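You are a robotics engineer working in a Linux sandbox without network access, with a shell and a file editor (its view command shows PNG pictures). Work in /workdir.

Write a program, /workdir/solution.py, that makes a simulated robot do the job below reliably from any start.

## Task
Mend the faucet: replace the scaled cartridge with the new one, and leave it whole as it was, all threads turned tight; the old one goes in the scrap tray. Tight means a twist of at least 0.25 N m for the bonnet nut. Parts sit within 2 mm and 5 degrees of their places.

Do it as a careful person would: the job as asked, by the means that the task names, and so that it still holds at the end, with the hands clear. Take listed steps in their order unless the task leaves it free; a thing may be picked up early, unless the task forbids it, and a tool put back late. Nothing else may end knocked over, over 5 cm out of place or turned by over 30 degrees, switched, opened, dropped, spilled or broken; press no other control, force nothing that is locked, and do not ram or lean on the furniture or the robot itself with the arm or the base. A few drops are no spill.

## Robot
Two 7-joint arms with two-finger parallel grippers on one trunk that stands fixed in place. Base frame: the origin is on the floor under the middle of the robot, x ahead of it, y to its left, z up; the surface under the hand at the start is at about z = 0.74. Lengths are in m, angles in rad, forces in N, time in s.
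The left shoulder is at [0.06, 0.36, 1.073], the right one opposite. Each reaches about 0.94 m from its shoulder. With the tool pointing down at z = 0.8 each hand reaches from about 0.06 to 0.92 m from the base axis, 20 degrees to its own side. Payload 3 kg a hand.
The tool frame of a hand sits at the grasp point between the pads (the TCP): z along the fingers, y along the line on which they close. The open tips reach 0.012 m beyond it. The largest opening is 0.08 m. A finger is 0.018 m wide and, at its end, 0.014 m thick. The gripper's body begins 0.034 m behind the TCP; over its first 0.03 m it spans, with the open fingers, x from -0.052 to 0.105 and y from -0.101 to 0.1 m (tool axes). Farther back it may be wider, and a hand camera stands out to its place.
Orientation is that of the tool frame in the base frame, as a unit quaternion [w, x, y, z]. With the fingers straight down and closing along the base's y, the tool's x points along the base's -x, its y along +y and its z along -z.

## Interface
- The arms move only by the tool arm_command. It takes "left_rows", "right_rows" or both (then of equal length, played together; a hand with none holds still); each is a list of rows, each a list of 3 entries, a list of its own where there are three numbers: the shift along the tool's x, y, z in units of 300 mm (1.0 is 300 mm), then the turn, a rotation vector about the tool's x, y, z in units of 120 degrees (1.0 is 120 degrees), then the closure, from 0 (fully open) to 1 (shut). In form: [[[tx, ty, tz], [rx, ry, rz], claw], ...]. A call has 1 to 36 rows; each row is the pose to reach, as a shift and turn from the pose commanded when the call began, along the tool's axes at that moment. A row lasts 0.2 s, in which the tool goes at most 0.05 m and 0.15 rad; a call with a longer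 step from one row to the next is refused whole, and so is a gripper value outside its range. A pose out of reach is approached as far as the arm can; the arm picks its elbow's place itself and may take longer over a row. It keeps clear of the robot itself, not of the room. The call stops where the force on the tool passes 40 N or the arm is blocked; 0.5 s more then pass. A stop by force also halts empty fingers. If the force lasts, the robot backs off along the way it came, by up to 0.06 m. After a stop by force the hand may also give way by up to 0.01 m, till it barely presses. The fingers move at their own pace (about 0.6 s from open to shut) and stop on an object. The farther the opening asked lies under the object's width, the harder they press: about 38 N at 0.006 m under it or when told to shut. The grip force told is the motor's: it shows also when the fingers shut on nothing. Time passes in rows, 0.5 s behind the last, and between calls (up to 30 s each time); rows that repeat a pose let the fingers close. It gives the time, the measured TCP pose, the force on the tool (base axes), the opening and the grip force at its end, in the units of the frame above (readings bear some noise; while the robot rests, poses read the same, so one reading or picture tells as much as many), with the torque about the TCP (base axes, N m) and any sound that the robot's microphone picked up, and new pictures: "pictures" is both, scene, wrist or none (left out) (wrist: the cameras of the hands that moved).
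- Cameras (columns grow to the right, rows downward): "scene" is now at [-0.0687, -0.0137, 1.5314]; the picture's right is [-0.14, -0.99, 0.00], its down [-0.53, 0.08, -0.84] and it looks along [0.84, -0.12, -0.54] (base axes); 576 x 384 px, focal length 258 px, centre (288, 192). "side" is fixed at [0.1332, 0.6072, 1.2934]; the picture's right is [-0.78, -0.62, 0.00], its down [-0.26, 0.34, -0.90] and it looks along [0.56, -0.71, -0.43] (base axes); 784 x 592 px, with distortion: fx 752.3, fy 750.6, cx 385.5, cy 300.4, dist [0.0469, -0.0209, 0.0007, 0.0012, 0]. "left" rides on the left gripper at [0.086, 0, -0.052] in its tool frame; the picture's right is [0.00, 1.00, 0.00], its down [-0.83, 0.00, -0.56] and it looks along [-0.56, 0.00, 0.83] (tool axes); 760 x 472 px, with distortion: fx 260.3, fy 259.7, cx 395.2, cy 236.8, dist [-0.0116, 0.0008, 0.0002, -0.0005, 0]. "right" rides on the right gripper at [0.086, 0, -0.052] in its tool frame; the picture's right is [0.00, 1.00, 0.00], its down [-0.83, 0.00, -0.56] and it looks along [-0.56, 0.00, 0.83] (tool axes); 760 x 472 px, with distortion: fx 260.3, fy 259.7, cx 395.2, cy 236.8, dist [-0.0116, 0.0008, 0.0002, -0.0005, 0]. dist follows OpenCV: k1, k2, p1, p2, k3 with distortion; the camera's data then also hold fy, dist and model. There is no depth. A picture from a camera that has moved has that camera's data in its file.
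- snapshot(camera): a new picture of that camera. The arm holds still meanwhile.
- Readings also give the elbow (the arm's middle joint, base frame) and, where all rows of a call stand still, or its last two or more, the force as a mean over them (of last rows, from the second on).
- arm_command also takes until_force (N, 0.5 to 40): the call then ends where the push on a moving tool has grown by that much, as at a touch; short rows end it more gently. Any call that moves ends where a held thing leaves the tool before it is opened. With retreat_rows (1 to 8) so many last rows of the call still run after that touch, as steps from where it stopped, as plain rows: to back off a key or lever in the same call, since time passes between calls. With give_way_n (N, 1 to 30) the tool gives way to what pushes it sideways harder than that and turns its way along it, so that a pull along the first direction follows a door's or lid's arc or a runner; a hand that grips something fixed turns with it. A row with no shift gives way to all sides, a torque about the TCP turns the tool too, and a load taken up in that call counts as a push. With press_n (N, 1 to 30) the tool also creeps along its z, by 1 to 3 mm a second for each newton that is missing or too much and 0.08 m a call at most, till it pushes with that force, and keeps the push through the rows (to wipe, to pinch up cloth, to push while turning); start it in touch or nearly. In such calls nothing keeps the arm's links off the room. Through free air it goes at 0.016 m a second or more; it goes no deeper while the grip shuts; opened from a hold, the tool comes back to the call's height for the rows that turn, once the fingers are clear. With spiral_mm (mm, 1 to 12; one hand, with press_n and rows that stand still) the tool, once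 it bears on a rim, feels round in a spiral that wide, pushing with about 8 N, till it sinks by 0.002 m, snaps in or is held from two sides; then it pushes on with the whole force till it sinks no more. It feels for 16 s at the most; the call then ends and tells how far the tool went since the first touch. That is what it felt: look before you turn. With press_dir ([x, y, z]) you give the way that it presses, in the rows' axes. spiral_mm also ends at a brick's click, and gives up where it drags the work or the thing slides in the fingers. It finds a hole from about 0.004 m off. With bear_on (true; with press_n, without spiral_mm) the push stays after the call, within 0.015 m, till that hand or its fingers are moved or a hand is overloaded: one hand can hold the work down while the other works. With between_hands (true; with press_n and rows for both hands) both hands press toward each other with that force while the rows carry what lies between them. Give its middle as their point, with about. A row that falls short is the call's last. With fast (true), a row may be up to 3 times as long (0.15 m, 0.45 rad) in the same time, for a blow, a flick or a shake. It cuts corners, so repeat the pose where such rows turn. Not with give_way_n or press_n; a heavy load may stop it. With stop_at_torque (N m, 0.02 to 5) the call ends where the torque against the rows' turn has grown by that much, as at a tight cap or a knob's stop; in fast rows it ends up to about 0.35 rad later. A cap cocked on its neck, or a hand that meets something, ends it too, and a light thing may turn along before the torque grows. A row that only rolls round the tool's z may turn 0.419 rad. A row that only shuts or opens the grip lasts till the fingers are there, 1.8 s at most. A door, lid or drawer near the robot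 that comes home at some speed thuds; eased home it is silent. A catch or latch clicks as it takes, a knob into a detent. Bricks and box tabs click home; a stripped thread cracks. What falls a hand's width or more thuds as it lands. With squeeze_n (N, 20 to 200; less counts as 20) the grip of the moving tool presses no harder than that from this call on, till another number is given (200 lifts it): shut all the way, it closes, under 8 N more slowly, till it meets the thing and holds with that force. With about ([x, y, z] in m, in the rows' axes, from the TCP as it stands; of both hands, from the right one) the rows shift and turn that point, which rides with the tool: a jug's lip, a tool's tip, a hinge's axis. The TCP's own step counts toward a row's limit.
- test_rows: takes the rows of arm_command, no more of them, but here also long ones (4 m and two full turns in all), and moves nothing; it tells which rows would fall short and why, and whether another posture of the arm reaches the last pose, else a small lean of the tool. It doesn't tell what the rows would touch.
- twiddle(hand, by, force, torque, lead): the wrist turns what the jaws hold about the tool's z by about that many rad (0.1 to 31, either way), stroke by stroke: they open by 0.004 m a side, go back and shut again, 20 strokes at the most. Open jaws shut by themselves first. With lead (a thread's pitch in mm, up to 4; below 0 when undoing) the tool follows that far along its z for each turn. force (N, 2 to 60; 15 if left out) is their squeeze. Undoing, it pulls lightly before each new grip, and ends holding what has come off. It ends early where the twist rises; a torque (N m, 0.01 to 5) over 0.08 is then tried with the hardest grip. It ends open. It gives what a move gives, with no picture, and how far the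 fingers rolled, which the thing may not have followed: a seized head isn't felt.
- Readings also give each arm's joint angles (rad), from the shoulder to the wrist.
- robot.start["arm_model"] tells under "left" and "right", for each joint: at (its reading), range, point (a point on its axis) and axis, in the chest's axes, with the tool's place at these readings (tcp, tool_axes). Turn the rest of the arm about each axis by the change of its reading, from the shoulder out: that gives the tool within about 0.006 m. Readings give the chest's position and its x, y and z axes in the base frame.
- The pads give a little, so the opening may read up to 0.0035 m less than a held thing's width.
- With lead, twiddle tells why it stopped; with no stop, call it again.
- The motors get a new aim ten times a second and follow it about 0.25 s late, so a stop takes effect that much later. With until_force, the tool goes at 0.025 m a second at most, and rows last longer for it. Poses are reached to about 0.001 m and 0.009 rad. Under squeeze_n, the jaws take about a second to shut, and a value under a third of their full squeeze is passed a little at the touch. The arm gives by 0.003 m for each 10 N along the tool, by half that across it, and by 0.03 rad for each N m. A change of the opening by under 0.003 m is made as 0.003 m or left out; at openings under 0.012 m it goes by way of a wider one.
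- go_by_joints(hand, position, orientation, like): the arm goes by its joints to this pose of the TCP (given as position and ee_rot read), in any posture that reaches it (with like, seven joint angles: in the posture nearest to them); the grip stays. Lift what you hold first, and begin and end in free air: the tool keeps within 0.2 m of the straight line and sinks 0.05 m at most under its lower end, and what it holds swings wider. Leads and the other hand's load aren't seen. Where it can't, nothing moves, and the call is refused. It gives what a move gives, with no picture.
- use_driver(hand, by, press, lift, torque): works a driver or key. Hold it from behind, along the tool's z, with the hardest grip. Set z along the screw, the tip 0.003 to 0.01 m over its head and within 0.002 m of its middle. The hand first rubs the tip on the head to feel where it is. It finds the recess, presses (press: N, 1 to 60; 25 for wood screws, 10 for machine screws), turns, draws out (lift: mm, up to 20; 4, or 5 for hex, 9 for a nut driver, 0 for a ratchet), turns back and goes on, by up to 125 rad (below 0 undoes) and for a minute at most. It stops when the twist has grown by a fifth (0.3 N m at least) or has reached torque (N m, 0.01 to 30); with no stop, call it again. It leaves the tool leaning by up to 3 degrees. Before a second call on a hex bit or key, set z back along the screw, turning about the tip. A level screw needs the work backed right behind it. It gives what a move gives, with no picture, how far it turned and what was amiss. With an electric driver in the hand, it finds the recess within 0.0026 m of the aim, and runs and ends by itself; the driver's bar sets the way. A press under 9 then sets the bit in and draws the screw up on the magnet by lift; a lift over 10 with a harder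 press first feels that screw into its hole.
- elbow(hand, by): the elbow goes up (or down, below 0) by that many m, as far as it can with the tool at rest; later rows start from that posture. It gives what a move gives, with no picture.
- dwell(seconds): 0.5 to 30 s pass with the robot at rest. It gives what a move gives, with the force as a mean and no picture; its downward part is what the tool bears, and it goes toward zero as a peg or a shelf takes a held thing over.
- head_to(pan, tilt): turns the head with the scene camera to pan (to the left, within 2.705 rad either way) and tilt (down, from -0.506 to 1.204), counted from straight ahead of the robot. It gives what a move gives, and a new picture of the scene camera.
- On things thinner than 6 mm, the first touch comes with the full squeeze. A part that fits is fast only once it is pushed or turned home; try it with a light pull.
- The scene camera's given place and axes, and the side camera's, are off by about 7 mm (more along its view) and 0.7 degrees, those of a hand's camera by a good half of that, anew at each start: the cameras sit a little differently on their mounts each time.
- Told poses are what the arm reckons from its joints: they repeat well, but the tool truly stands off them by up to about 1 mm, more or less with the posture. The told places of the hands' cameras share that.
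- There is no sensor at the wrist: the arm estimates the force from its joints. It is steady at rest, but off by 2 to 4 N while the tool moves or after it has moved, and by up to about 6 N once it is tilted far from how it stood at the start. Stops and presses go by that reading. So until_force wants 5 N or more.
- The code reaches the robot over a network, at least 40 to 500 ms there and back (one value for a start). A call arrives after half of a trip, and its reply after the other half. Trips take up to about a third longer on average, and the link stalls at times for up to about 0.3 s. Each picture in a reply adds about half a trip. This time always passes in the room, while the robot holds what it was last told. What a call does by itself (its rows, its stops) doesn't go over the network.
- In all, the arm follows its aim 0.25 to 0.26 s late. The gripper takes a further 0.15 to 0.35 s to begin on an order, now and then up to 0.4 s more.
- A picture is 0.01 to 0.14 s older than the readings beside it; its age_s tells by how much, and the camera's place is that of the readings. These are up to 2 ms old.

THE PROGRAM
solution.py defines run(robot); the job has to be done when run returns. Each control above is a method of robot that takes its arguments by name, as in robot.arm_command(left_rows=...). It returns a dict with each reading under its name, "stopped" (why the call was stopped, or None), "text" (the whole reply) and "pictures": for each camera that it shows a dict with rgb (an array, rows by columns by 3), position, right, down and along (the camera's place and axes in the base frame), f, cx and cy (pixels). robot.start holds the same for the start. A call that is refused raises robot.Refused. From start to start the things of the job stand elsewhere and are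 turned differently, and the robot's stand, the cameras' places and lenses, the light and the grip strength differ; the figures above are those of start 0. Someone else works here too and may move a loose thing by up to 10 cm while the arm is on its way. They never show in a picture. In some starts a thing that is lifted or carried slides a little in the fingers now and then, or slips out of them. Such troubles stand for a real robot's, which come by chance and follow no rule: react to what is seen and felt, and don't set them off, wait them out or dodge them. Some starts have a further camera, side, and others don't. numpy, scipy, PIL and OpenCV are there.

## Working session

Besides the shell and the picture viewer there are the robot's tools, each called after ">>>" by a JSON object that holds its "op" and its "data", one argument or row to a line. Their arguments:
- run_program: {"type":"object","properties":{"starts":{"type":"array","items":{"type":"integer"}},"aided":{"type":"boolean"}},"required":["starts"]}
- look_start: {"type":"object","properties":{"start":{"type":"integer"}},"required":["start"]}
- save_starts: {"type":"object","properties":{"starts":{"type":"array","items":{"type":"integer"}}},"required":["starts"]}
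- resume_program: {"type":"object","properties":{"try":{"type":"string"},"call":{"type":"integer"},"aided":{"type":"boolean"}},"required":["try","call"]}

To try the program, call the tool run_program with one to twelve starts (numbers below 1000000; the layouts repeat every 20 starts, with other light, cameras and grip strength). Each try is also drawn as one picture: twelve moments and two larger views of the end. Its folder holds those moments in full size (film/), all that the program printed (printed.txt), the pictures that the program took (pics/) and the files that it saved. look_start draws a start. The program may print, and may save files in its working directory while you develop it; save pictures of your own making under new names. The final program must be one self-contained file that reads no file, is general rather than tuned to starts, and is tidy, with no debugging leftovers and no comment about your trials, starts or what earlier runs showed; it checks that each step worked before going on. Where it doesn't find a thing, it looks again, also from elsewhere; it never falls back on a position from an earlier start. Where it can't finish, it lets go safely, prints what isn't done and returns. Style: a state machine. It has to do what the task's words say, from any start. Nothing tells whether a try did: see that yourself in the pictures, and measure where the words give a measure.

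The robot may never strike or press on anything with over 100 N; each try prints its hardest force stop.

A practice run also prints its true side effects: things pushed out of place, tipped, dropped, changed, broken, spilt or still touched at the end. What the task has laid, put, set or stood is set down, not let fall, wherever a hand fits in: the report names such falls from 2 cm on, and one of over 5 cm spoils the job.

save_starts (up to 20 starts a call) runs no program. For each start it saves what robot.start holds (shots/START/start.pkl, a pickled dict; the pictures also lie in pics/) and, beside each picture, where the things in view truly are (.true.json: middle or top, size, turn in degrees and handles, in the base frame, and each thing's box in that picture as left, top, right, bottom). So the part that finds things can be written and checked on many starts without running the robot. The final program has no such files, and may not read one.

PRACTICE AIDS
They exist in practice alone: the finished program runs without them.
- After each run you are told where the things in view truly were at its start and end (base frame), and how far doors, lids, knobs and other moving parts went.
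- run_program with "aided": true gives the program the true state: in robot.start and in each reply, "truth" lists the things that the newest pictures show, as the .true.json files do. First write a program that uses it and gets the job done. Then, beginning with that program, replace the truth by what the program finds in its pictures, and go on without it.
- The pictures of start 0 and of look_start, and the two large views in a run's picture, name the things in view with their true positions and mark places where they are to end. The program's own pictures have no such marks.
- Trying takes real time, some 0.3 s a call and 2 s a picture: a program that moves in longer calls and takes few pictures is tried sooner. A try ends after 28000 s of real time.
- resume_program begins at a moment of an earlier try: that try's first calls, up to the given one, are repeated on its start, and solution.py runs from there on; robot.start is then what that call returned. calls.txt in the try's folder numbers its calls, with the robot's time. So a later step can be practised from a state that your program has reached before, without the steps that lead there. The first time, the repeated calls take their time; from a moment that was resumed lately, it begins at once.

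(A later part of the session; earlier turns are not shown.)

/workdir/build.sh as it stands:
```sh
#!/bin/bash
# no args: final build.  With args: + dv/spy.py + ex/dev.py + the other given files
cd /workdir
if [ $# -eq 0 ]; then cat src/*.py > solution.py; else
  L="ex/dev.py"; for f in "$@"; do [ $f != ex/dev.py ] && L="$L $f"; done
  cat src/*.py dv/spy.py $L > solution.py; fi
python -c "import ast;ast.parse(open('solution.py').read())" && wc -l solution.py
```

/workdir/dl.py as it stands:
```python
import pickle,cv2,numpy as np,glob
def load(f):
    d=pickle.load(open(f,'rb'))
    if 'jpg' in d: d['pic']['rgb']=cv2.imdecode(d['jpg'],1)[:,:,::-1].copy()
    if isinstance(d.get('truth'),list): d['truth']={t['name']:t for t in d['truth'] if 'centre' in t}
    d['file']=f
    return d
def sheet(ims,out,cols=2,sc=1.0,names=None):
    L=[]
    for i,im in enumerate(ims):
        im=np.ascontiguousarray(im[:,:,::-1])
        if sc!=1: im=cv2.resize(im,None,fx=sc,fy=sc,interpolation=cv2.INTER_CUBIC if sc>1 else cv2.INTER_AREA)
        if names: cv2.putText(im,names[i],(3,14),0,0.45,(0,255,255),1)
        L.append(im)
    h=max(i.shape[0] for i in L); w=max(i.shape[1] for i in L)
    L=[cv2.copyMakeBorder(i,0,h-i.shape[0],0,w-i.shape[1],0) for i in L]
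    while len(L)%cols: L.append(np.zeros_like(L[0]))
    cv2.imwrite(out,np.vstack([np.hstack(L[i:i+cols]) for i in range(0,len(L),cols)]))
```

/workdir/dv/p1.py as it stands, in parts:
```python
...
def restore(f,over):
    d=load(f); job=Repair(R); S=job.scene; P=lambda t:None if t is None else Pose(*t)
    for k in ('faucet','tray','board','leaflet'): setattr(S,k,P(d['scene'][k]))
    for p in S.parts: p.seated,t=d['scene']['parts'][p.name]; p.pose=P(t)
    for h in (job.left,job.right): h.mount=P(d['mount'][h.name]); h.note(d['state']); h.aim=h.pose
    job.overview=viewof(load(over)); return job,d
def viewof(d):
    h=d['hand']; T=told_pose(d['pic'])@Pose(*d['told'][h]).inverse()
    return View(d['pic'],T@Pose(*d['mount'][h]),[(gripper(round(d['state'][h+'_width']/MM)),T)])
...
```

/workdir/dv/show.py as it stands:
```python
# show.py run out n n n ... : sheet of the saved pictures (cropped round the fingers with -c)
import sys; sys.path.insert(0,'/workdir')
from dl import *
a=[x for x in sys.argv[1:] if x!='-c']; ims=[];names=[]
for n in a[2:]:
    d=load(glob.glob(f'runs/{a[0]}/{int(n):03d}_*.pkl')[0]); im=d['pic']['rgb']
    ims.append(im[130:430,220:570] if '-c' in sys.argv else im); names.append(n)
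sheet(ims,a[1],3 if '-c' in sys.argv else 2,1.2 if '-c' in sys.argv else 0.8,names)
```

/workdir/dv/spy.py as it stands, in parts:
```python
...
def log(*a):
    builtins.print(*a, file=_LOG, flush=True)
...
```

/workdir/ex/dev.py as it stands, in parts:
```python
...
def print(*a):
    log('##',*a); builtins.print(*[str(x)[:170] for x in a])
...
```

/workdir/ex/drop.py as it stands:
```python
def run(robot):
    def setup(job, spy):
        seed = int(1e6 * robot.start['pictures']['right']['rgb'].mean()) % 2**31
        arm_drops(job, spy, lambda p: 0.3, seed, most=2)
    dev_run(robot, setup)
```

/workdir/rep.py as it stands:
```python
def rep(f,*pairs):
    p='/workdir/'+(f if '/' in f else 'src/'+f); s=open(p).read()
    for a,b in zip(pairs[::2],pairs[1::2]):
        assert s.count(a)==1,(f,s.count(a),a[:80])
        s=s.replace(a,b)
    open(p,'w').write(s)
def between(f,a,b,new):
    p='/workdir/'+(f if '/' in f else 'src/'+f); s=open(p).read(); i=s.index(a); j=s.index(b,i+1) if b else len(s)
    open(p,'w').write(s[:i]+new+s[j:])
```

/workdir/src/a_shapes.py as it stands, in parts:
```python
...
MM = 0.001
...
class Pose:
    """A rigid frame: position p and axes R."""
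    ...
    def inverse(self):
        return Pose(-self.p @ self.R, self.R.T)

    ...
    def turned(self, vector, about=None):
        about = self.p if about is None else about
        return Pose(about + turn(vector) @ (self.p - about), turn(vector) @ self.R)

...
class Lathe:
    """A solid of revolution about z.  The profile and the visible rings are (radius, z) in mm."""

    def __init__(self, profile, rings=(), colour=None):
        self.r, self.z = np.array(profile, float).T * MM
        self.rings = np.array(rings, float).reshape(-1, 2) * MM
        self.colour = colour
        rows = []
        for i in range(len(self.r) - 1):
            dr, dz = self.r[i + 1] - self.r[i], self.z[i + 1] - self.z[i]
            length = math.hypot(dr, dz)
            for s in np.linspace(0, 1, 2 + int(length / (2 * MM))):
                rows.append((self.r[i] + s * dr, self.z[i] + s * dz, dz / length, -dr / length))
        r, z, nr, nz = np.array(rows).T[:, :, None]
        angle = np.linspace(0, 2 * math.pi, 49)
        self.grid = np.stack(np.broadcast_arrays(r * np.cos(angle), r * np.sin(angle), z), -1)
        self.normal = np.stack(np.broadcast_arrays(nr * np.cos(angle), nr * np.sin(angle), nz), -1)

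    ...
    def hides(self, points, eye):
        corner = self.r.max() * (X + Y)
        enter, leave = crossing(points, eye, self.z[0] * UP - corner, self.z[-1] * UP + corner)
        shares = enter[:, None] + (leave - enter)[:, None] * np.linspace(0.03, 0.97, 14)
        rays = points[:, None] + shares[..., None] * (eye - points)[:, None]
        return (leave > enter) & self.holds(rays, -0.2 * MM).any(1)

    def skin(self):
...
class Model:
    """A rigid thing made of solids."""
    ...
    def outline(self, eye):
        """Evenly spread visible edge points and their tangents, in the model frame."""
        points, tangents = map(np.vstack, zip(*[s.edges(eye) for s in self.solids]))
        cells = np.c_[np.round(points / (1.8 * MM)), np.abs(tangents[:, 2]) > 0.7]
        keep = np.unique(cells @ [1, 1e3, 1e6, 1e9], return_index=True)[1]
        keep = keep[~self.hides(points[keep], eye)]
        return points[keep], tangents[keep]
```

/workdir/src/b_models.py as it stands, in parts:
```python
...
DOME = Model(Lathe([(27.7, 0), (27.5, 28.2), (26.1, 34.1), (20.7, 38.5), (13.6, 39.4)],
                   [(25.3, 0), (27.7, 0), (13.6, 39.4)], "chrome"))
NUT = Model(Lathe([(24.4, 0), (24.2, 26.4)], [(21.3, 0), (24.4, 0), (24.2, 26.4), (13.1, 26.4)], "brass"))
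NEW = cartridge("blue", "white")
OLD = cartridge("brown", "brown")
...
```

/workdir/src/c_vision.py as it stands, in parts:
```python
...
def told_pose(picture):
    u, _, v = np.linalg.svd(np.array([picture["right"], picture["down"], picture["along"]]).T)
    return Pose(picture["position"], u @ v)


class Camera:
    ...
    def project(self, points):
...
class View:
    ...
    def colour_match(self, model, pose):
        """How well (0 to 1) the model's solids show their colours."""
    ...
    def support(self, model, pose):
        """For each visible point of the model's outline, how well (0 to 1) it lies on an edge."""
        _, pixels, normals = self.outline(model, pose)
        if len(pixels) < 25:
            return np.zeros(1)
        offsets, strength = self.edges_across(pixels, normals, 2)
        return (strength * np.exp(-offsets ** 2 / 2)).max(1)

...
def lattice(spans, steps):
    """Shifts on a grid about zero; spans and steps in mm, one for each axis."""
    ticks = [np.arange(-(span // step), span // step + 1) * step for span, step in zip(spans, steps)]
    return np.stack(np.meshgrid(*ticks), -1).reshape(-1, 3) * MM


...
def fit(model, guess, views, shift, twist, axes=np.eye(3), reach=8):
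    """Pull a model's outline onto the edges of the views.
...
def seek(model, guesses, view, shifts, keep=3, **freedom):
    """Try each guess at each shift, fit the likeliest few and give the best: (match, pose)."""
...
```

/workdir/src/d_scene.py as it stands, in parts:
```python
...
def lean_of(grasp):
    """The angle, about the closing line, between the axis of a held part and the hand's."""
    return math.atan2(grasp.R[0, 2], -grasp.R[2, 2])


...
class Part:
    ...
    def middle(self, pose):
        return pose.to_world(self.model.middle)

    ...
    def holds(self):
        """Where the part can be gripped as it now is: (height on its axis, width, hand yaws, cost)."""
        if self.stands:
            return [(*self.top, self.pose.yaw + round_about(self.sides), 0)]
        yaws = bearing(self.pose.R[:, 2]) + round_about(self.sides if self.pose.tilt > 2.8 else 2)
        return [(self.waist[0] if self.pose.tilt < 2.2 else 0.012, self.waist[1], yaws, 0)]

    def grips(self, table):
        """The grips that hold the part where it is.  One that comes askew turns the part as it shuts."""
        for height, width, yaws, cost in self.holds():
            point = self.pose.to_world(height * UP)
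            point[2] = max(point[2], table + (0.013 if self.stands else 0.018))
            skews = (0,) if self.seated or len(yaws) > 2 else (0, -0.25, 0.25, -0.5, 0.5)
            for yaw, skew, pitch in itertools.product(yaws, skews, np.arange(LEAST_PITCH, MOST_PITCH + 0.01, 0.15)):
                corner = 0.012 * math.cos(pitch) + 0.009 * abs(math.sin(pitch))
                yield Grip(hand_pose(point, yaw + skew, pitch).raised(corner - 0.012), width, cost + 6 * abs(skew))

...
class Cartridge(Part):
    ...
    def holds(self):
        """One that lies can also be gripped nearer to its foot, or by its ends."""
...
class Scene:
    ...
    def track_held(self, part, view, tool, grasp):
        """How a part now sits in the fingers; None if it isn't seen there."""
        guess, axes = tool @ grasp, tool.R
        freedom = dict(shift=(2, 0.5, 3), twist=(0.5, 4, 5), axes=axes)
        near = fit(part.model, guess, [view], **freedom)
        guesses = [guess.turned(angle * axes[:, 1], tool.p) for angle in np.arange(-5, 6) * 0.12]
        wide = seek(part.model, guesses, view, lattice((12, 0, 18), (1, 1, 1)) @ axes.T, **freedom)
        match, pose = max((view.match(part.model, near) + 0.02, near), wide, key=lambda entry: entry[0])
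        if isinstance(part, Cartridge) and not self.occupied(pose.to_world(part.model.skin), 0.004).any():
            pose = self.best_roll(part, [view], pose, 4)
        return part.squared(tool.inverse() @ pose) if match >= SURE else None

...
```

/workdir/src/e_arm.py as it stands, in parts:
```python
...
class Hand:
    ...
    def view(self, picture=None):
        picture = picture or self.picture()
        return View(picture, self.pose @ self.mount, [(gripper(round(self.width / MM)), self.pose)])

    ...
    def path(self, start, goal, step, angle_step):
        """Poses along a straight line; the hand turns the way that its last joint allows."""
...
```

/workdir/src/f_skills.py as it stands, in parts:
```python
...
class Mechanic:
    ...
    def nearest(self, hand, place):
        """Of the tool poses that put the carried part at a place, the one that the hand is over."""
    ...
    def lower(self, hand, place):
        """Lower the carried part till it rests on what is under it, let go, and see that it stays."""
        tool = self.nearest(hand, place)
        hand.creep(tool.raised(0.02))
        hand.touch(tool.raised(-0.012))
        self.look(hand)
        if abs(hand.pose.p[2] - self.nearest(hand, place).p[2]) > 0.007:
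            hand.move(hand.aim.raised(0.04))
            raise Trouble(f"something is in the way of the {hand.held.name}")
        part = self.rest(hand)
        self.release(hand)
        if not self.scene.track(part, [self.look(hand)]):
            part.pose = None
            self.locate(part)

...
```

View /tmp/a.png

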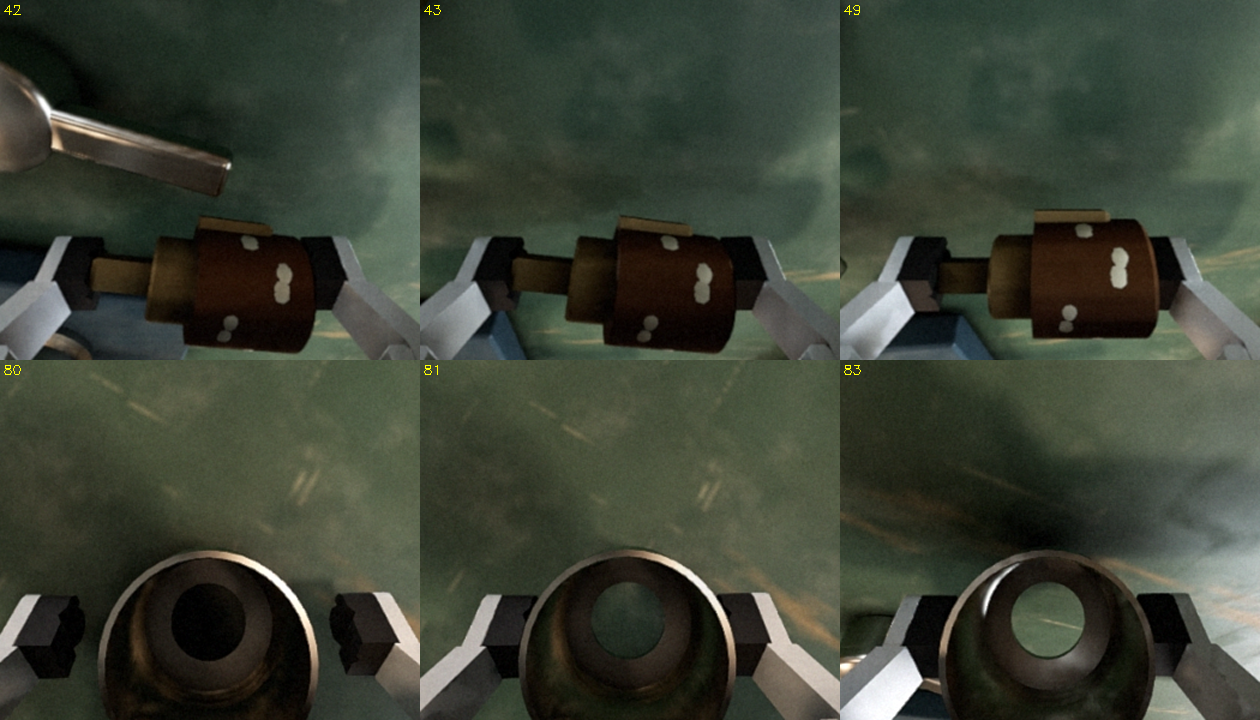

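```bash
cd /workdir; python - <<'EOF'
from rep import *
rep('a_shapes.py','''    """A solid of revolution about z.  The profile and the visible rings are (radius, z) in mm."""

    def __init__(self, profile, rings=(), colour=None):
''','''    """A solid of revolution about z.  The profile and the visible rings are (radius, z) in mm.

    From below it can be seen into, through a mouth of that radius.
    """

    def __init__(self, profile, rings=(), colour=None, mouth=0):
''','''        self.colour = colour
        rows = []
''','''        self.colour, self.mouth = colour, mouth * MM
        rows = []
''','''        return (leave > enter) & self.holds(rays, -0.2 * MM).any(1)
''','''        within = (eye[2] < 0) & (np.hypot(rays[..., 0], rays[..., 1]) < self.mouth).all(1)
        return (leave > enter) & ~within & self.holds(rays, -0.2 * MM).any(1)
''')
rep('b_models.py','''(13.6, 39.4)], "chrome"))
NUT = Model(Lathe([(24.4, 0), (24.2, 26.4)], [(21.3, 0), (24.4, 0), (24.2, 26.4), (13.1, 26.4)], "brass"))
''','''(13.6, 39.4)], "chrome", mouth=25))
NUT = Model(Lathe([(24.4, 0), (24.2, 26.4)], [(21.3, 0), (24.4, 0), (24.2, 26.4), (13.1, 26.4)], "brass", mouth=21))
''')
rep('d_scene.py','''        match, pose = max((view.match(part.model, near) + 0.02, near), wide, key=lambda entry: entry[0])
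''','''        doubt = 0.02 + 0.15 * np.linalg.norm(wide[1].R[:, 2] - guess.R[:, 2])
        match, pose = wide if wide[0] > view.match(part.model, near) + doubt else (view.match(part.model, near), near)
''','''            skews = (0,) if self.seated or len(yaws) > 2 else (0, -0.25, 0.25, -0.5, 0.5)
''','''            skews = (0,) if self.seated or len(yaws) > 2 or width > 0.06 else (0, -0.25, 0.25, -0.5, 0.5)
''')
rep('f_skills.py','self.nearest(hand, place).p[2]) > 0.007:','self.nearest(hand, place).p[2]) > 0.015:')
EOF
cat > dv/h1.py <<'EOF'
# re-run track_held on a saved picture: h1.py run n
import sys; sys.path.insert(0,'/workdir')
from dv.p1 import *
run=sys.argv[1]
for n in sys.argv[2:]:
    f=glob.glob(f'runs/{run}/{int(n):03d}_*')[0]; job,d=restore(f,f); h=d['hand']; S=job.scene
    name,g=d['held'][h]; part=[p for p in S.parts if p.name==name][0]; g=Pose(*g); v=viewof(d); T=told_pose(d['pic'])@Pose(*d['told'][h]).inverse()
    r=S.track_held(part,v,T,g); print(n,name,'prior lean',round(math.degrees(lean_of(g))),'->',r and (round(math.degrees(lean_of(r))),r.p*1000,round(v.match(part.model,T@r),2)))
    print([(round(math.degrees(a)),round(v.match(part.model,seek(part.model,[(T@g).turned(a*T.R[:,1],T.p)],v,lattice((12,0,18),(1,1,1))@T.R.T,shift=(2,.5,3),twist=(.1,.1,.1),axes=T.R)[1]),2)) for a in np.arange(-5,6)*0.15])
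EOF
python dv/h1.py 037_start65 81 83
```

```text
81 trim dome prior lean -137 -> (-136, array([ 5.81,  0.  , -6.88]), 0.57)
[(-43, 0.51), (-34, 0.52), (-26, 0.46), (-17, 0.39), (-9, 0.44), (0, 0.59), (9, 0.38), (17, 0.35), (26, 0.33), (34, 0.33), (43, 0.28)]
83 trim dome prior lean -99 -> (-99, array([ 8.22,  0.  , -2.36]), 0.56)
[(-43, 0.26), (-34, 0.32), (-26, 0.35), (-17, 0.41), (-9, 0.42), (0, 0.57), (9, 0.49), (17, 0.46), (26, 0.42), (34, 0.44), (43, 0.46)]
```

```bash
cd /workdir; cat > dv/h2.py <<'EOF'
import sys; sys.path.insert(0,'/workdir')
from dv.p1 import *
ims=[]
for n in (80,81):
    f=glob.glob(f'runs/037_start65/{int(n):03d}_*')[0]; job,d=restore(f,f); h=d['hand']; S=job.scene; v=viewof(d); T=told_pose(d['pic'])@Pose(*d['told'][h]).inverse()
    part=S.dome; P=part.pose if n==80 else T@Pose(*d['held'][h][1])
    P=fit(part.model,P,[v],shift=(3,3,3),twist=(2,2,2)); print(P.p,P.tilt,v.match(part.model,P))
    im=cv2.resize(d['pic']['rgb'][260:472,270:520],None,fx=2.5,fy=2.5,interpolation=cv2.INTER_CUBIC); im=np.uint8(255*(im/255)**0.6)
    _,px,_=v.outline(part.model,P); s=v.support(part.model,P)
    for (x,y),q in zip(px,s): cv2.circle(im,(int((x-270+.5)*2.5),int((y-260+.5)*2.5)),1,(0,255,0) if q>.5 else (255,0,0),-1)
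    ims.append(im)
sheet(ims,'/tmp/a.png',2)
EOF
python dv/h2.py
```

```text
[ 0.52 -0.18  0.78] 3.117558326985244 0.6199244683869928
[ 0.52 -0.18  0.8 ] 3.12824584803481 0.5734686150564836
```

View /tmp/a.png

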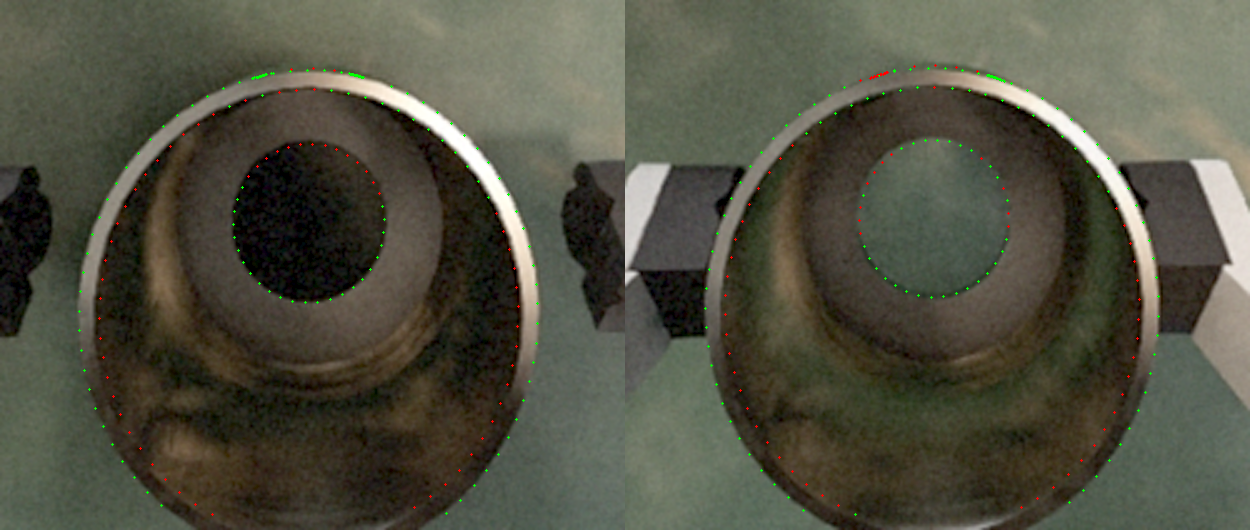

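```bash
cd /workdir; sed -i 's/\[(25.3, 0), (27.7, 0)/[(25.8, 0), (27.7, 0)/' src/b_models.py; python dv/h1.py 037_start65 81; sed -i 's/lambda p: 0.3, seed, most=2/lambda p: 0.35, seed, most=3/' ex/drop.py; ./build.sh ex/drop.py
```

```text
81 trim dome prior lean -137 -> (-137, array([ 5.58,  0.  , -6.99]), 0.76)
[(-43, 0.46), (-34, 0.56), (-26, 0.51), (-17, 0.51), (-9, 0.54), (0, 0.79), (9, 0.4), (17, 0.38), (26, 0.36), (34, 0.31), (43, 0.28)]
1875 solution.py
```

>>> {"op": "run_program", "data": {
  "starts": [71,72,73,74,75,76,77,79],
  "aided": true
}}

```text
start 71: the program ran to its end; ended at 826 s after 437 calls; force stops 0; side effects: none; picture: runs/038_start71/film.png
truly, at the start (base frame, m): new cartridge middle [0.622, -0.188, 0.785], turned 13.0 degrees; trim dome middle [0.682, -0.049, 0.852], turned -90.0 degrees; faucet handle middle [0.682, -0.023, 0.891], turned -90.0 degrees; scrap tray top [0.672, 0.267, 0.744], turned -108.0 degrees; scrap tray middle [0.672, 0.267, 0.755], turned -108.0 degrees; faucet parts board middle [0.679, -0.299, 0.746], turned -102.0 degrees; old faucet middle [0.682, 0.0, 0.797], turned -90.0 degrees
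truly, at the end (base frame, m): new cartridge middle [0.681, -0.05, 0.858], turned -90.0 degrees; trim dome middle [0.682, -0.049, 0.852], turned -90.0 degrees; faucet handle middle [0.681, -0.023, 0.891], turned -88.0 degrees; scaled cartridge middle [0.67, 0.267, 0.777], turned -90.0 degrees; scrap tray top [0.672, 0.267, 0.744], turned -108.0 degrees; faucet parts board middle [0.679, -0.299, 0.746], turned -102.0 degrees; scrap tray middle [0.672, 0.267, 0.755], turned -108.0 degrees
Trying to unscrew the bonnet nut: the right hand lost what it held
Trying to screw the bonnet nut tight: the right hand lost what it held
Trying to screw the bonnet nut tight: the right hand lost what it held
The faucet is mended.
[t 826 calls 434 pics 98 cpu 97]

start 72: the program ran to its end; ended at 760 s after 424 calls; force stops 0; side effects: none; picture: runs/038_start72/film.png
truly, at the start (base frame, m): new cartridge middle [0.803, -0.242, 0.785], turned 120.0 degrees; trim dome middle [0.732, -0.049, 0.852], turned -90.0 degrees; faucet handle middle [0.732, -0.023, 0.891], turned -90.0 degrees; scrap tray top [0.729, 0.224, 0.744], turned -85.0 degrees; scrap tray middle [0.729, 0.224, 0.755], turned -85.0 degrees; old faucet middle [0.732, 0.0, 0.797], turned -90.0 degrees; faucet parts board middle [0.742, -0.274, 0.746], turned -93.0 degrees
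truly, at the end (base frame, m): new cartridge middle [0.731, -0.049, 0.858], turned -90.0 degrees; trim dome middle [0.732, -0.049, 0.852], turned -91.0 degrees; faucet handle middle [0.651, -0.002, 0.756], turned -100.0 degrees; scaled cartridge middle [0.725, 0.225, 0.777], turned -119.0 degrees; scrap tray top [0.729, 0.224, 0.744], turned -85.0 degrees
Trying to put the new cartridge in: the right hand lost what it held
Trying to press the handle on: the right hand lost what it held
Trying to press the handle on: the right hand lost what it held
Trying to press the handle on: there is no way to take the handle
Trying to press the handle on: there is no way to take the handle
Trying to press the handle on: there is no way to take the handle
Not done: press the handle on; check the work.
[t 760 calls 421 pics 87 cpu 111]

start 73: the program ran to its end; ended at 938 s after 453 calls; force stops 0; side effects: none; picture: runs/038_start73/film.png
truly, at the start (base frame, m): new cartridge middle [0.702, -0.403, 0.785], turned -32.0 degrees; trim dome middle [0.632, -0.099, 0.852], turned -90.0 degrees; faucet handle middle [0.632, -0.073, 0.891], turned -90.0 degrees; scrap tray top [0.674, 0.229, 0.744], turned -64.0 degrees; scrap tray middle [0.674, 0.229, 0.755], turned -64.0 degrees; faucet parts board middle [0.65, -0.31, 0.746], turned -88.0 degrees; old faucet middle [0.632, -0.05, 0.797], turned -90.0 degrees
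truly, at the end (base frame, m): new cartridge middle [0.63, -0.099, 0.858], turned -90.0 degrees; trim dome middle [0.632, -0.099, 0.852], turned -91.0 degrees; faucet handle middle [0.632, -0.073, 0.891], turned -90.0 degrees; scaled cartridge middle [0.674, 0.23, 0.777], turned -90.0 degrees; scrap tray top [0.674, 0.229, 0.744], turned -64.0 degrees; faucet parts board middle [0.65, -0.31, 0.746], turned -88.0 degrees; scrap tray middle [0.674, 0.229, 0.755], turned -64.0 degrees
Trying to unscrew the bonnet nut: the right hand lost what it held
Trying to put the scaled cartridge in the scrap tray: the left hand lost what it held
Trying to screw the bonnet nut tight: the fingers missed the bonnet nut
Trying to screw the bonnet nut tight: the bonnet nut can't be brought to its place
Trying to get the hands free: the right hand lost what it held
The faucet is mended.
[t 937 calls 451 pics 95 cpu 103]

start 74: the program ran to its end; ended at 1112 s after 512 calls; force stops 0; side effects: none; picture: runs/038_start74/film.png
truly, at the start (base frame, m): new cartridge middle [0.736, -0.269, 0.785], turned -141.0 degrees; trim dome middle [0.632, -0.049, 0.852], turned -90.0 degrees; faucet handle middle [0.632, -0.023, 0.891], turned -90.0 degrees; scrap tray top [0.639, 0.255, 0.744], turned -95.0 degrees; scrap tray middle [0.639, 0.255, 0.755], turned -95.0 degrees; faucet parts board middle [0.655, -0.308, 0.746], turned -75.0 degrees; old faucet middle [0.632, 0.0, 0.797], turned -90.0 degrees
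truly, at the end (base frame, m): new cartridge middle [0.63, -0.049, 0.858], turned -90.0 degrees; bonnet nut middle [0.455, 0.271, 0.753], turned 77.0 degrees; trim dome middle [0.458, -0.149, 0.759], turned -90.0 degrees; faucet handle middle [0.483, -0.025, 0.756], turned -90.0 degrees; scaled cartridge middle [0.641, 0.254, 0.777], turned -90.0 degrees; scrap tray top [0.639, 0.255, 0.744], turned -95.0 degrees; scrap tray middle [0.639, 0.255, 0.755], turned -95.0 degrees; old faucet middle [0.632, 0.0, 0.797], turned -90.0 degrees
Trying to pull the trim dome off: the right hand lost what it held
Trying to unscrew the bonnet nut: the right hand lost what it held
Trying to screw the bonnet nut tight: the bonnet nut does not stay in its place
Trying to screw the bonnet nut tight: the bonnet nut does not stay in its place
Trying to screw the bonnet nut tight: the right hand lost what it held
Trying to screw the bonnet nut tight: the right arm fell short
Trying to screw the bonnet nut tight: the right arm fell short
Trying to let go: the right arm fell short
Not done: screw the bonnet nut tight; press the trim dome on; press the handle on; check the work.
[t 1112 calls 509 pics 141 cpu 274]

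start 75: the program ran to its end; ended at 998 s after 507 calls; force stops 0; side effects: none; picture: runs/038_start75/film.png
truly, at the start (base frame, m): new cartridge middle [0.668, -0.241, 0.785], turned 172.0 degrees; trim dome middle [0.732, -0.049, 0.852], turned -90.0 degrees; faucet handle middle [0.732, -0.023, 0.891], turned -90.0 degrees; scrap tray top [0.772, 0.248, 0.744], turned -114.0 degrees; scrap tray middle [0.772, 0.248, 0.755], turned -114.0 degrees; faucet parts board middle [0.716, -0.302, 0.746], turned -114.0 degrees; old faucet middle [0.732, 0.0, 0.797], turned -90.0 degrees
truly, at the end (base frame, m): new cartridge middle [0.73, -0.049, 0.858], turned -90.0 degrees; trim dome middle [0.732, -0.049, 0.852], turned 0.0 degrees; faucet handle middle [0.731, -0.023, 0.891], turned -89.0 degrees; scaled cartridge middle [0.773, 0.247, 0.76], turned 1.0 degrees; scrap tray top [0.772, 0.248, 0.744], turned -114.0 degrees; faucet parts board middle [0.716, -0.302, 0.746], turned -114.0 degrees
Trying to pull the handle off: the handle is not seen in the fingers
Trying to put the scaled cartridge in the scrap tray: the left hand lost what it held
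Trying to screw the bonnet nut tight: the right hand lost what it held
Trying to press the trim dome on: the right hand lost what it held
The faucet is mended.
[t 998 calls 504 pics 111 cpu 95]

start 76: the program ran to its end; ended at 856 s after 480 calls; force stops 0; side effects: none; picture: runs/038_start76/film.png
truly, at the start (base frame, m): new cartridge middle [0.591, -0.142, 0.785], turned -138.0 degrees; trim dome middle [0.632, 0.051, 0.852], turned -90.0 degrees; faucet handle middle [0.632, 0.077, 0.891], turned -90.0 degrees; scrap tray top [0.707, 0.386, 0.744], turned -51.0 degrees; faucet parts board middle [0.664, -0.197, 0.746], turned -98.0 degrees; old faucet middle [0.632, 0.1, 0.797], turned -90.0 degrees
truly, at the end (base frame, m): new cartridge middle [0.631, 0.051, 0.858], turned -90.0 degrees; trim dome middle [0.632, 0.051, 0.852], turned -14.0 degrees; faucet handle middle [0.632, 0.077, 0.891], turned -90.0 degrees; scaled cartridge middle [0.705, 0.383, 0.777], turned -90.0 degrees; scrap tray top [0.707, 0.386, 0.744], turned -51.0 degrees; scrap tray middle [0.707, 0.386, 0.755], turned -51.0 degrees
Trying to pull the trim dome off: the right hand lost what it held
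Trying to unscrew the bonnet nut: the right hand lost what it held
Trying to put the new cartridge in: the right hand lost what it held
The faucet is mended.
[t 856 calls 477 pics 106 cpu 126]

start 77: the program ran to its end; ended at 932 s after 559 calls; force stops 0; side effects: none; picture: runs/038_start77/film.png
truly, at the start (base frame, m): new cartridge middle [0.646, -0.259, 0.785], turned -40.0 degrees; trim dome middle [0.632, -0.049, 0.852], turned -90.0 degrees; faucet handle middle [0.632, -0.023, 0.891], turned -90.0 degrees; scrap tray top [0.623, 0.272, 0.744], turned -106.0 degrees; scrap tray middle [0.623, 0.272, 0.755], turned -106.0 degrees; faucet parts board middle [0.661, -0.277, 0.746], turned -90.0 degrees; old faucet middle [0.632, 0.0, 0.797], turned -90.0 degrees
truly, at the end (base frame, m): new cartridge middle [0.631, -0.05, 0.858], turned -90.0 degrees; trim dome middle [0.632, -0.049, 0.852], turned -34.0 degrees; faucet handle middle [0.511, -0.164, 0.753], turned 99.0 degrees; scaled cartridge middle [0.625, 0.272, 0.777], turned -90.0 degrees; scrap tray top [0.623, 0.272, 0.744], turned -106.0 degrees; scrap tray middle [0.623, 0.272, 0.755], turned -106.0 degrees; faucet parts board middle [0.661, -0.277, 0.746], turned -90.0 degrees
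Trying to pull the trim dome off: the right hand lost what it held
Trying to put the new cartridge in: the right hand lost what it held
Trying to press the trim dome on: the right hand lost what it held
Trying to press the handle on: the handle does not go onto the faucet
Trying to get the hands free: the handle is not seen in the fingers
Trying to get the hands free: the handle is not seen in the fingers
Trying to press the handle on: the right hand lost what it held
Trying to press the handle on: the handle can't be brought to its place
Not done: press the handle on; check the work.
[t 932 calls 556 pics 125 cpu 134]

start 79: the program ran to its end; ended at 757 s after 411 calls; force stops 0; side effects: none; picture: runs/038_start79/film.png
truly, at the start (base frame, m): new cartridge middle [0.674, -0.266, 0.785], turned 7.0 degrees; trim dome middle [0.732, -0.049, 0.852], turned -90.0 degrees; faucet handle middle [0.732, -0.023, 0.891], turned -90.0 degrees; scrap tray top [0.812, 0.279, 0.744], turned -107.0 degrees; scrap tray middle [0.812, 0.279, 0.755], turned -107.0 degrees; old faucet middle [0.732, 0.0, 0.797], turned -90.0 degrees; faucet parts board middle [0.739, -0.297, 0.746], turned -91.0 degrees
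truly, at the end (base frame, m): new cartridge middle [0.731, -0.049, 0.858], turned -90.0 degrees; trim dome middle [0.732, -0.049, 0.852], turned -90.0 degrees; faucet handle middle [0.628, -0.027, 0.756], turned -90.0 degrees; scaled cartridge middle [0.812, 0.281, 0.777], turned -90.0 degrees; scrap tray top [0.812, 0.279, 0.744], turned -107.0 degrees
Trying to pull the handle off: the right hand lost what it held
Trying to put the new cartridge in: the right hand lost what it held
Trying to put the new cartridge in: the right hand lost what it held
Trying to press the handle on: there is no way to take the handle
Trying to press the handle on: there is no way to take the handle
Trying to press the handle on: there is no way to take the handle
Trying to press the handle on: there is no way to take the handle
Trying to press the handle on: there is no way to take the handle
Not done: press the handle on; check the work.
[t 757 calls 408 pics 85 cpu 110]
```

```bash
cd /workdir; cat > lg.sh <<'EOF'
#!/bin/bash
# lg.sh run 'from-regex' nlines [all] : condensed log; plain moves left out unless 4th arg
f=runs/$1/log.txt
awk "/$2/{f=1} f" $f | { [ -n "$4" ] && cat || grep -vE "^   c[0-9]+ t[0-9]+ . n[0-9]+ (\{'until_force': 12\})? p.*Tz [-0-9.]+ +$"; } | grep -vE "^  survey|plan .* None" | sed -E "s/np.float64//; s/ F\[[^]]*\] Tz [-0-9.]+//; s/stopped in row/ST/; s/\((right|left) hand\)//; s/bonnet |trim |scaled //" | awk '/^   c[0-9]+ pic/{p=$3; next} {if(p!=""){printf "#%s",p; p=""} print}' | cut -c1-150 | head -$3
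EOF
chmod +x lg.sh; ./lg.sh 038_start74 "== UNSCREW" 200 | awk '/EMULATED/{f=1} f' | awk '/== SCRAP_OLD/{s=1} /== SCREW_NUT/{s=0} !s' | head -75
```

```text
## EMULATED DROP nut [0.4809, 0.1082, 0.9197]
   c137 t264 r n7  p[0.4809, 0.1082, 0.9197] j567 [-0.311, 0.834, -1.068] w 0.0  EMULATED: the held thing left the tool
## Trying to unscrew the nut: the right hand lost what it held
== RECOVER t 263.5
   c143 t277 r n0 {'seconds': 6} p[0.4822, 0.1078, 0.9691] j567 [-0.253, 0.929, -1.105] w 0.08  
== UNSCREW_NUT t 277.4
#29  faucet True m 0.68 [632.4 -50.2 739.4] yaw 90 tilt 0 
  candidates nut ['[630.5 -54.2 833.6] yaw 89 tilt 21', '[431.4 280.3 769.1] yaw -180 tilt 179', '[1020.4 455.0 778.9] yaw 97 tilt 150'] 7.0s
#31  refine nut r 0.55 [430.5 286.0 765.0] yaw 180 tilt 179 
  refine nut r 0.55 [430.5 286.0 765.0] yaw 180 tilt 179 
  refine nut r 0.51 [430.5 285.2 739.3] yaw 1 tilt 4 
  refine nut r 0.35 [437.4 290.6 745.8] yaw -127 tilt 39 
  refine nut r 0.55 [430.5 286.0 765.0] yaw 180 tilt 179 
  refine nut r 0.50 [430.6 286.1 738.8] yaw 0 tilt 0 
  refine nut r 0.33 [430.7 287.7 739.0] yaw -99 tilt 22 
  examine nut [430.5 286.0 765.0] yaw 180 tilt 179  5.1s
== SCREW_NUT t 392.9
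  plan right nut ('[430.5 286.1 759.1] yaw 97 tilt 26', (0.072)) 0.4s
#47  refine nut r 0.29 [430.9 286.2 766.0] yaw 180 tilt 179 
#48  faucet True m 0.69 [632.8 -50.0 738.4] yaw 90 tilt 0 
  candidates nut ['[431.4 280.7 768.5] yaw -180 tilt 179'] 5.2s
#50  refine nut r 0.54 [430.4 285.9 764.7] yaw 180 tilt 179 
  refine nut r 0.52 [430.3 285.9 764.8] yaw 180 tilt 179 
  refine nut r 0.49 [430.5 286.1 738.4] yaw 0 tilt 0 
  refine nut r 0.44 [428.1 292.4 754.6] yaw -124 tilt 149 
  refine nut r 0.53 [430.4 285.9 764.8] yaw 180 tilt 179 
  refine nut r 0.49 [430.5 286.0 738.4] yaw -0 tilt 0 
  refine nut r 0.37 [436.2 290.6 746.2] yaw -107 tilt 38 
  examine nut [430.4 285.9 764.7] yaw 180 tilt 179  4.5s
  plan right nut ('[430.5 286.1 759.1] yaw 91 tilt 26', (0.072)) 0.3s
#51  refine nut r 0.27 [430.5 285.1 766.7] yaw 180 tilt 179 
#52  faucet True m 0.69 [633.0 -49.7 738.4] yaw 90 tilt 0 
  candidates nut ['[431.5 281.2 768.1] yaw -180 tilt 179'] 6.7s
#54  refine nut r 0.56 [430.3 285.9 765.0] yaw 180 tilt 179 
  refine nut r 0.56 [430.3 285.9 765.0] yaw 180 tilt 179 
  refine nut r 0.51 [430.4 285.9 738.7] yaw 0 tilt 0 
  refine nut r 0.62 [433.7 306.7 729.4] yaw -114 tilt 31 
  refine nut r 0.56 [430.3 285.9 765.0] yaw 180 tilt 179 
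  refine nut r 0.53 [430.4 285.9 738.7] yaw -0 tilt 0 
  refine nut r 0.27 [430.1 286.8 739.5] yaw -97 tilt 20 
  examine nut [430.3 285.9 765.0] yaw 180 tilt 179  4.9s
  plan right nut ('[430.4 286.0 759.1] yaw 98 tilt 26', (0.072)) 0.3s
## unwind [0.454, 1.031, 0.864, 1.342, -0.808, 1.129, -0.239]
   c231 t462 r n0 {'hand': 'right', 'position': [0.46, -0.42, 1.08], 'orientation': [(0.0), np.float64(0.0), np.float64(1.0), np.float64(0.0)], 'like'
#55  refine nut r 0.36 [430.5 285.9 766.0] yaw 180 tilt 180 
#56  faucet True m 0.69 [632.9 -49.6 738.4] yaw 90 tilt 0 
  candidates nut ['[431.4 281.0 768.4] yaw -180 tilt 179'] 5.9s
#58  refine nut r 0.58 [430.4 286.2 764.6] yaw 180 tilt 179 
  refine nut r 0.57 [430.4 286.2 764.6] yaw 180 tilt 179 
  refine nut r 0.52 [430.6 286.3 738.4] yaw 0 tilt 0 
  refine nut r 0.34 [436.6 296.9 726.8] yaw -171 tilt 24 
  refine nut r 0.57 [430.4 286.2 764.6] yaw 180 tilt 179 
  refine nut r 0.54 [430.6 286.3 738.4] yaw -0 tilt 0 
  refine nut r 0.41 [431.6 291.0 740.2] yaw -101 tilt 29 
  examine nut [430.4 286.2 764.6] yaw 180 tilt 179  4.6s
  plan right nut ('[430.6 286.4 759.1] yaw 93 tilt 26', (0.072)) 0.3s
#59  refine nut r 0.32 [430.5 285.5 766.5] yaw 180 tilt 179 
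#60  faucet True m 0.69 [632.9 -49.6 738.4] yaw 90 tilt 0 
  candidates nut ['[431.3 281.2 768.4] yaw -180 tilt 179'] 6.7s
#62  refine nut r 0.61 [430.4 285.8 764.8] yaw 180 tilt 179 
  refine nut r 0.61 [430.4 285.8 764.8] yaw 180 tilt 179 
  refine nut r 0.55 [430.6 285.8 738.7] yaw 0 tilt 0 
  refine nut r 0.62 [433.9 306.6 729.4] yaw -124 tilt 31 
  refine nut r 0.61 [430.4 285.8 764.8] yaw 180 tilt 179 
  refine nut r 0.56 [430.6 285.8 738.7] yaw -0 tilt 0 
  refine nut r 0.32 [430.3 287.2 739.0] yaw -98 tilt 21 
  examine nut [430.4 285.8 764.8] yaw 180 tilt 179  4.6s
  plan right nut ('[430.6 285.9 759.1] yaw 103 tilt 26', (0.072)) 0.3s
#63  refine nut r 0.32 [429.9 288.3 764.7] yaw -180 tilt 178 
#64  faucet True m 0.70 [632.8 -50.0 738.4] yaw 90 tilt 0 
  candidates nut ['[431.3 281.0 768.0] yaw -180 tilt 179'] 5.2s
#66  refine nut r 0.58 [430.1 285.8 764.9] yaw -180 tilt 179 
  refine nut r 0.58 [430.1 285.9 764.8] yaw 180 tilt 179 
  refine nut r 0.53 [430.3 285.9 738.6] yaw -0 tilt 0 
  refine nut r 0.38 [435.4 289.4 744.2] yaw -123 tilt 32 
```

```bash
cd /workdir; cat > dv/ov.py <<'EOF'
# ov.py run out part n n n : overlay of the part's believed pose (refitted) on saved pictures
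import sys; sys.path.insert(0,'/workdir')
from dv.p1 import *
ims=[]; run,out,pn=sys.argv[1:4]
for n in sys.argv[4:]:
    f=glob.glob(f'runs/{run}/{int(n):03d}_*')[0]; job,d=restore(f,f); h=d['hand']; S=job.scene; v=viewof(d); T=told_pose(d['pic'])@Pose(*d['told'][h]).inverse()
    part=getattr(S,pn); P=T@Pose(*d['held'][h][1]) if d['held'][h] else part.pose
    P=fit(part.model,P,[v],shift=(3,3,3),twist=(2,2,2)); print(n,P.p*1000,round(math.degrees(P.tilt)),'match %.2f colour %.2f'%(v.match(part.model,P),v.colour_match(part.model,P)))
    c=v.camera.project(part.middle(P)); r=max(40,int(260*np.linalg.norm(part.model.high-part.model.low)*0.62/np.linalg.norm(part.middle(P)-v.camera.pose.p))); k=200/r
    im=cv2.warpAffine(d['pic']['rgb'],np.array([[k,0,200-k*c[0]],[0,k,200-k*c[1]]]),(400,400),flags=cv2.INTER_CUBIC); im=np.uint8(255*(im/255)**0.7)
    _,px,_=v.outline(part.model,P); s=v.support(part.model,P)
    for p,q in zip(px,s): cv2.circle(im,tuple(np.int32((p-c)*k+200).tolist()),1,(0,255,0) if q>.5 else (255,0,0),-1)
    ims.append(im)
sheet(ims,out,3,1,sys.argv[4:])
EOF
python dv/ov.py 038_start74 /tmp/a.png nut 30 31 47; ./lg.sh 038_start74 "pic 1[23][0-9] " 400 | grep -v refine | tail -32
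```

```text
30 [429.35 285.57 766.78] 179 match 0.79 colour 0.47
31 [430.97 284.71 767.34] 180 match 0.74 colour 0.47
47 [430.87 286.32 765.95] 180 match 0.61 colour 0.17
## EMULATED DROP nut [0.4669, 0.2267, 0.878]
   c441 t990 r n3  p[0.4669, 0.2267, 0.878] j567 [-0.269, 0.937, 0.164] w 0.0  EMULATED: the held thing left the tool
## Trying to screw the nut tight: the right hand lost what it held
== RECOVER t 990.4
   c447 t1004 r n0 {'seconds': 6} p[0.4661, 0.2275, 0.9285] j567 [-0.244, 1.023, 0.154] w 0.08  
== SCREW_NUT t 1004.1
#126  faucet True m 0.69 [633.0 -50.2 738.4] yaw 90 tilt 0 ERR [1.0 -0.7 -1.6] yaw 0.1 tilt 0.0 true 0
  candidates nut ['[534.5 274.5 767.0] yaw -180 tilt 179'] 4.3s
  examine nut [534.2 279.3 764.9] yaw 180 tilt 179 ERR mid [0.3 0.5 -1.3] tilt 179 true 180 3.3s
  plan right nut ('[534.3 279.5 759.1] yaw -1 tilt 26', (0.072)) 0.1s
  plan right nut ('[533.9 280.0 759.1] yaw -10 tilt 26', (0.072)) 0.2s
  plan right nut ('[533.8 280.0 759.1] yaw -3 tilt 26', (0.072)) 0.1s
#132  held nut m 0.66 [-3.3 -0.0 -5.3] lean 154.8 shift [-0.4 -0.0 -0.2] rot 1 ERR mid [-0.0 0.4 -0.6] tilt 179 true 180
#133  held nut m 0.70 [-3.3 -0.0 -5.3] lean 154.9 shift [0.0 0.0 -0.0] rot 1 ERR mid [0.4 -0.4 -0.4] tilt 104 true 103
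   c473 t1057 r n13 {'until_force': 6} p[0.48, 0.1154, 0.7689] j567 [-0.895, 1.461, -0.6] w 0.049  ST 10 : the force on the tool changed by as much as
#134  held nut m 0.63 [-3.9 -0.0 -4.9] lean 154.9 shift [-0.6 0.0 0.4] rot 0 ERR mid [0.5 0.1 -1.0] tilt 103 true 103
  plan right nut ('[483.0 112.7 767.9] yaw 120 tilt 26', (0.072)) 0.1s
  plan right nut ('[482.8 113.2 766.4] yaw 120 tilt 26', (0.072)) 0.1s
#138  held nut m 0.81 [-16.5 -0.0 11.1] lean 61.9 shift [-0.0 -0.0 1.2] rot 2 ERR mid [-0.4 0.8 -1.4] tilt 88 true 90
#139  held nut m 0.90 [-16.7 0.0 10.1] lean 64.2 shift [-0.2 0.0 -1.0] rot 2 ERR mid [1.3 0.4 -0.0] tilt 13 true 12
   c495 t1090 r n13 {'until_force': 6} p[0.463, 0.2704, 0.7646] j567 [-1.107, 1.342, -0.937] w 0.0484  ST 10 : the force on the tool changed by as muc
#140  held nut m 0.93 [-16.7 0.0 10.1] lean 64.2 shift [-0.0 -0.0 -0.0] rot 0 ERR mid [0.4 0.3 0.1] tilt 13 true 12
  plan right nut ('[455.5 271.7 765.1] yaw 59 tilt 0', (0.072)) 0.1s
## Trying to screw the nut tight: the right arm fell short
== RECOVER t 1100.0
   c504 t1107 r n0 {'seconds': 6} p[0.4455, 0.2721, 0.808] j567 [-0.171, 1.576, -0.995] w 0.08  
== SCREW_NUT t 1106.7
  plan right nut ('[455.5 271.7 765.1] yaw 59 tilt 0', (0.072)) 0.1s
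## Trying to screw the nut tight: the right arm fell short
== GIVE_UP t 1109.3
## Trying to let go: the right arm fell short
## Not done: screw the nut tight; press the trim dome on; press the handle on; check the work.
```

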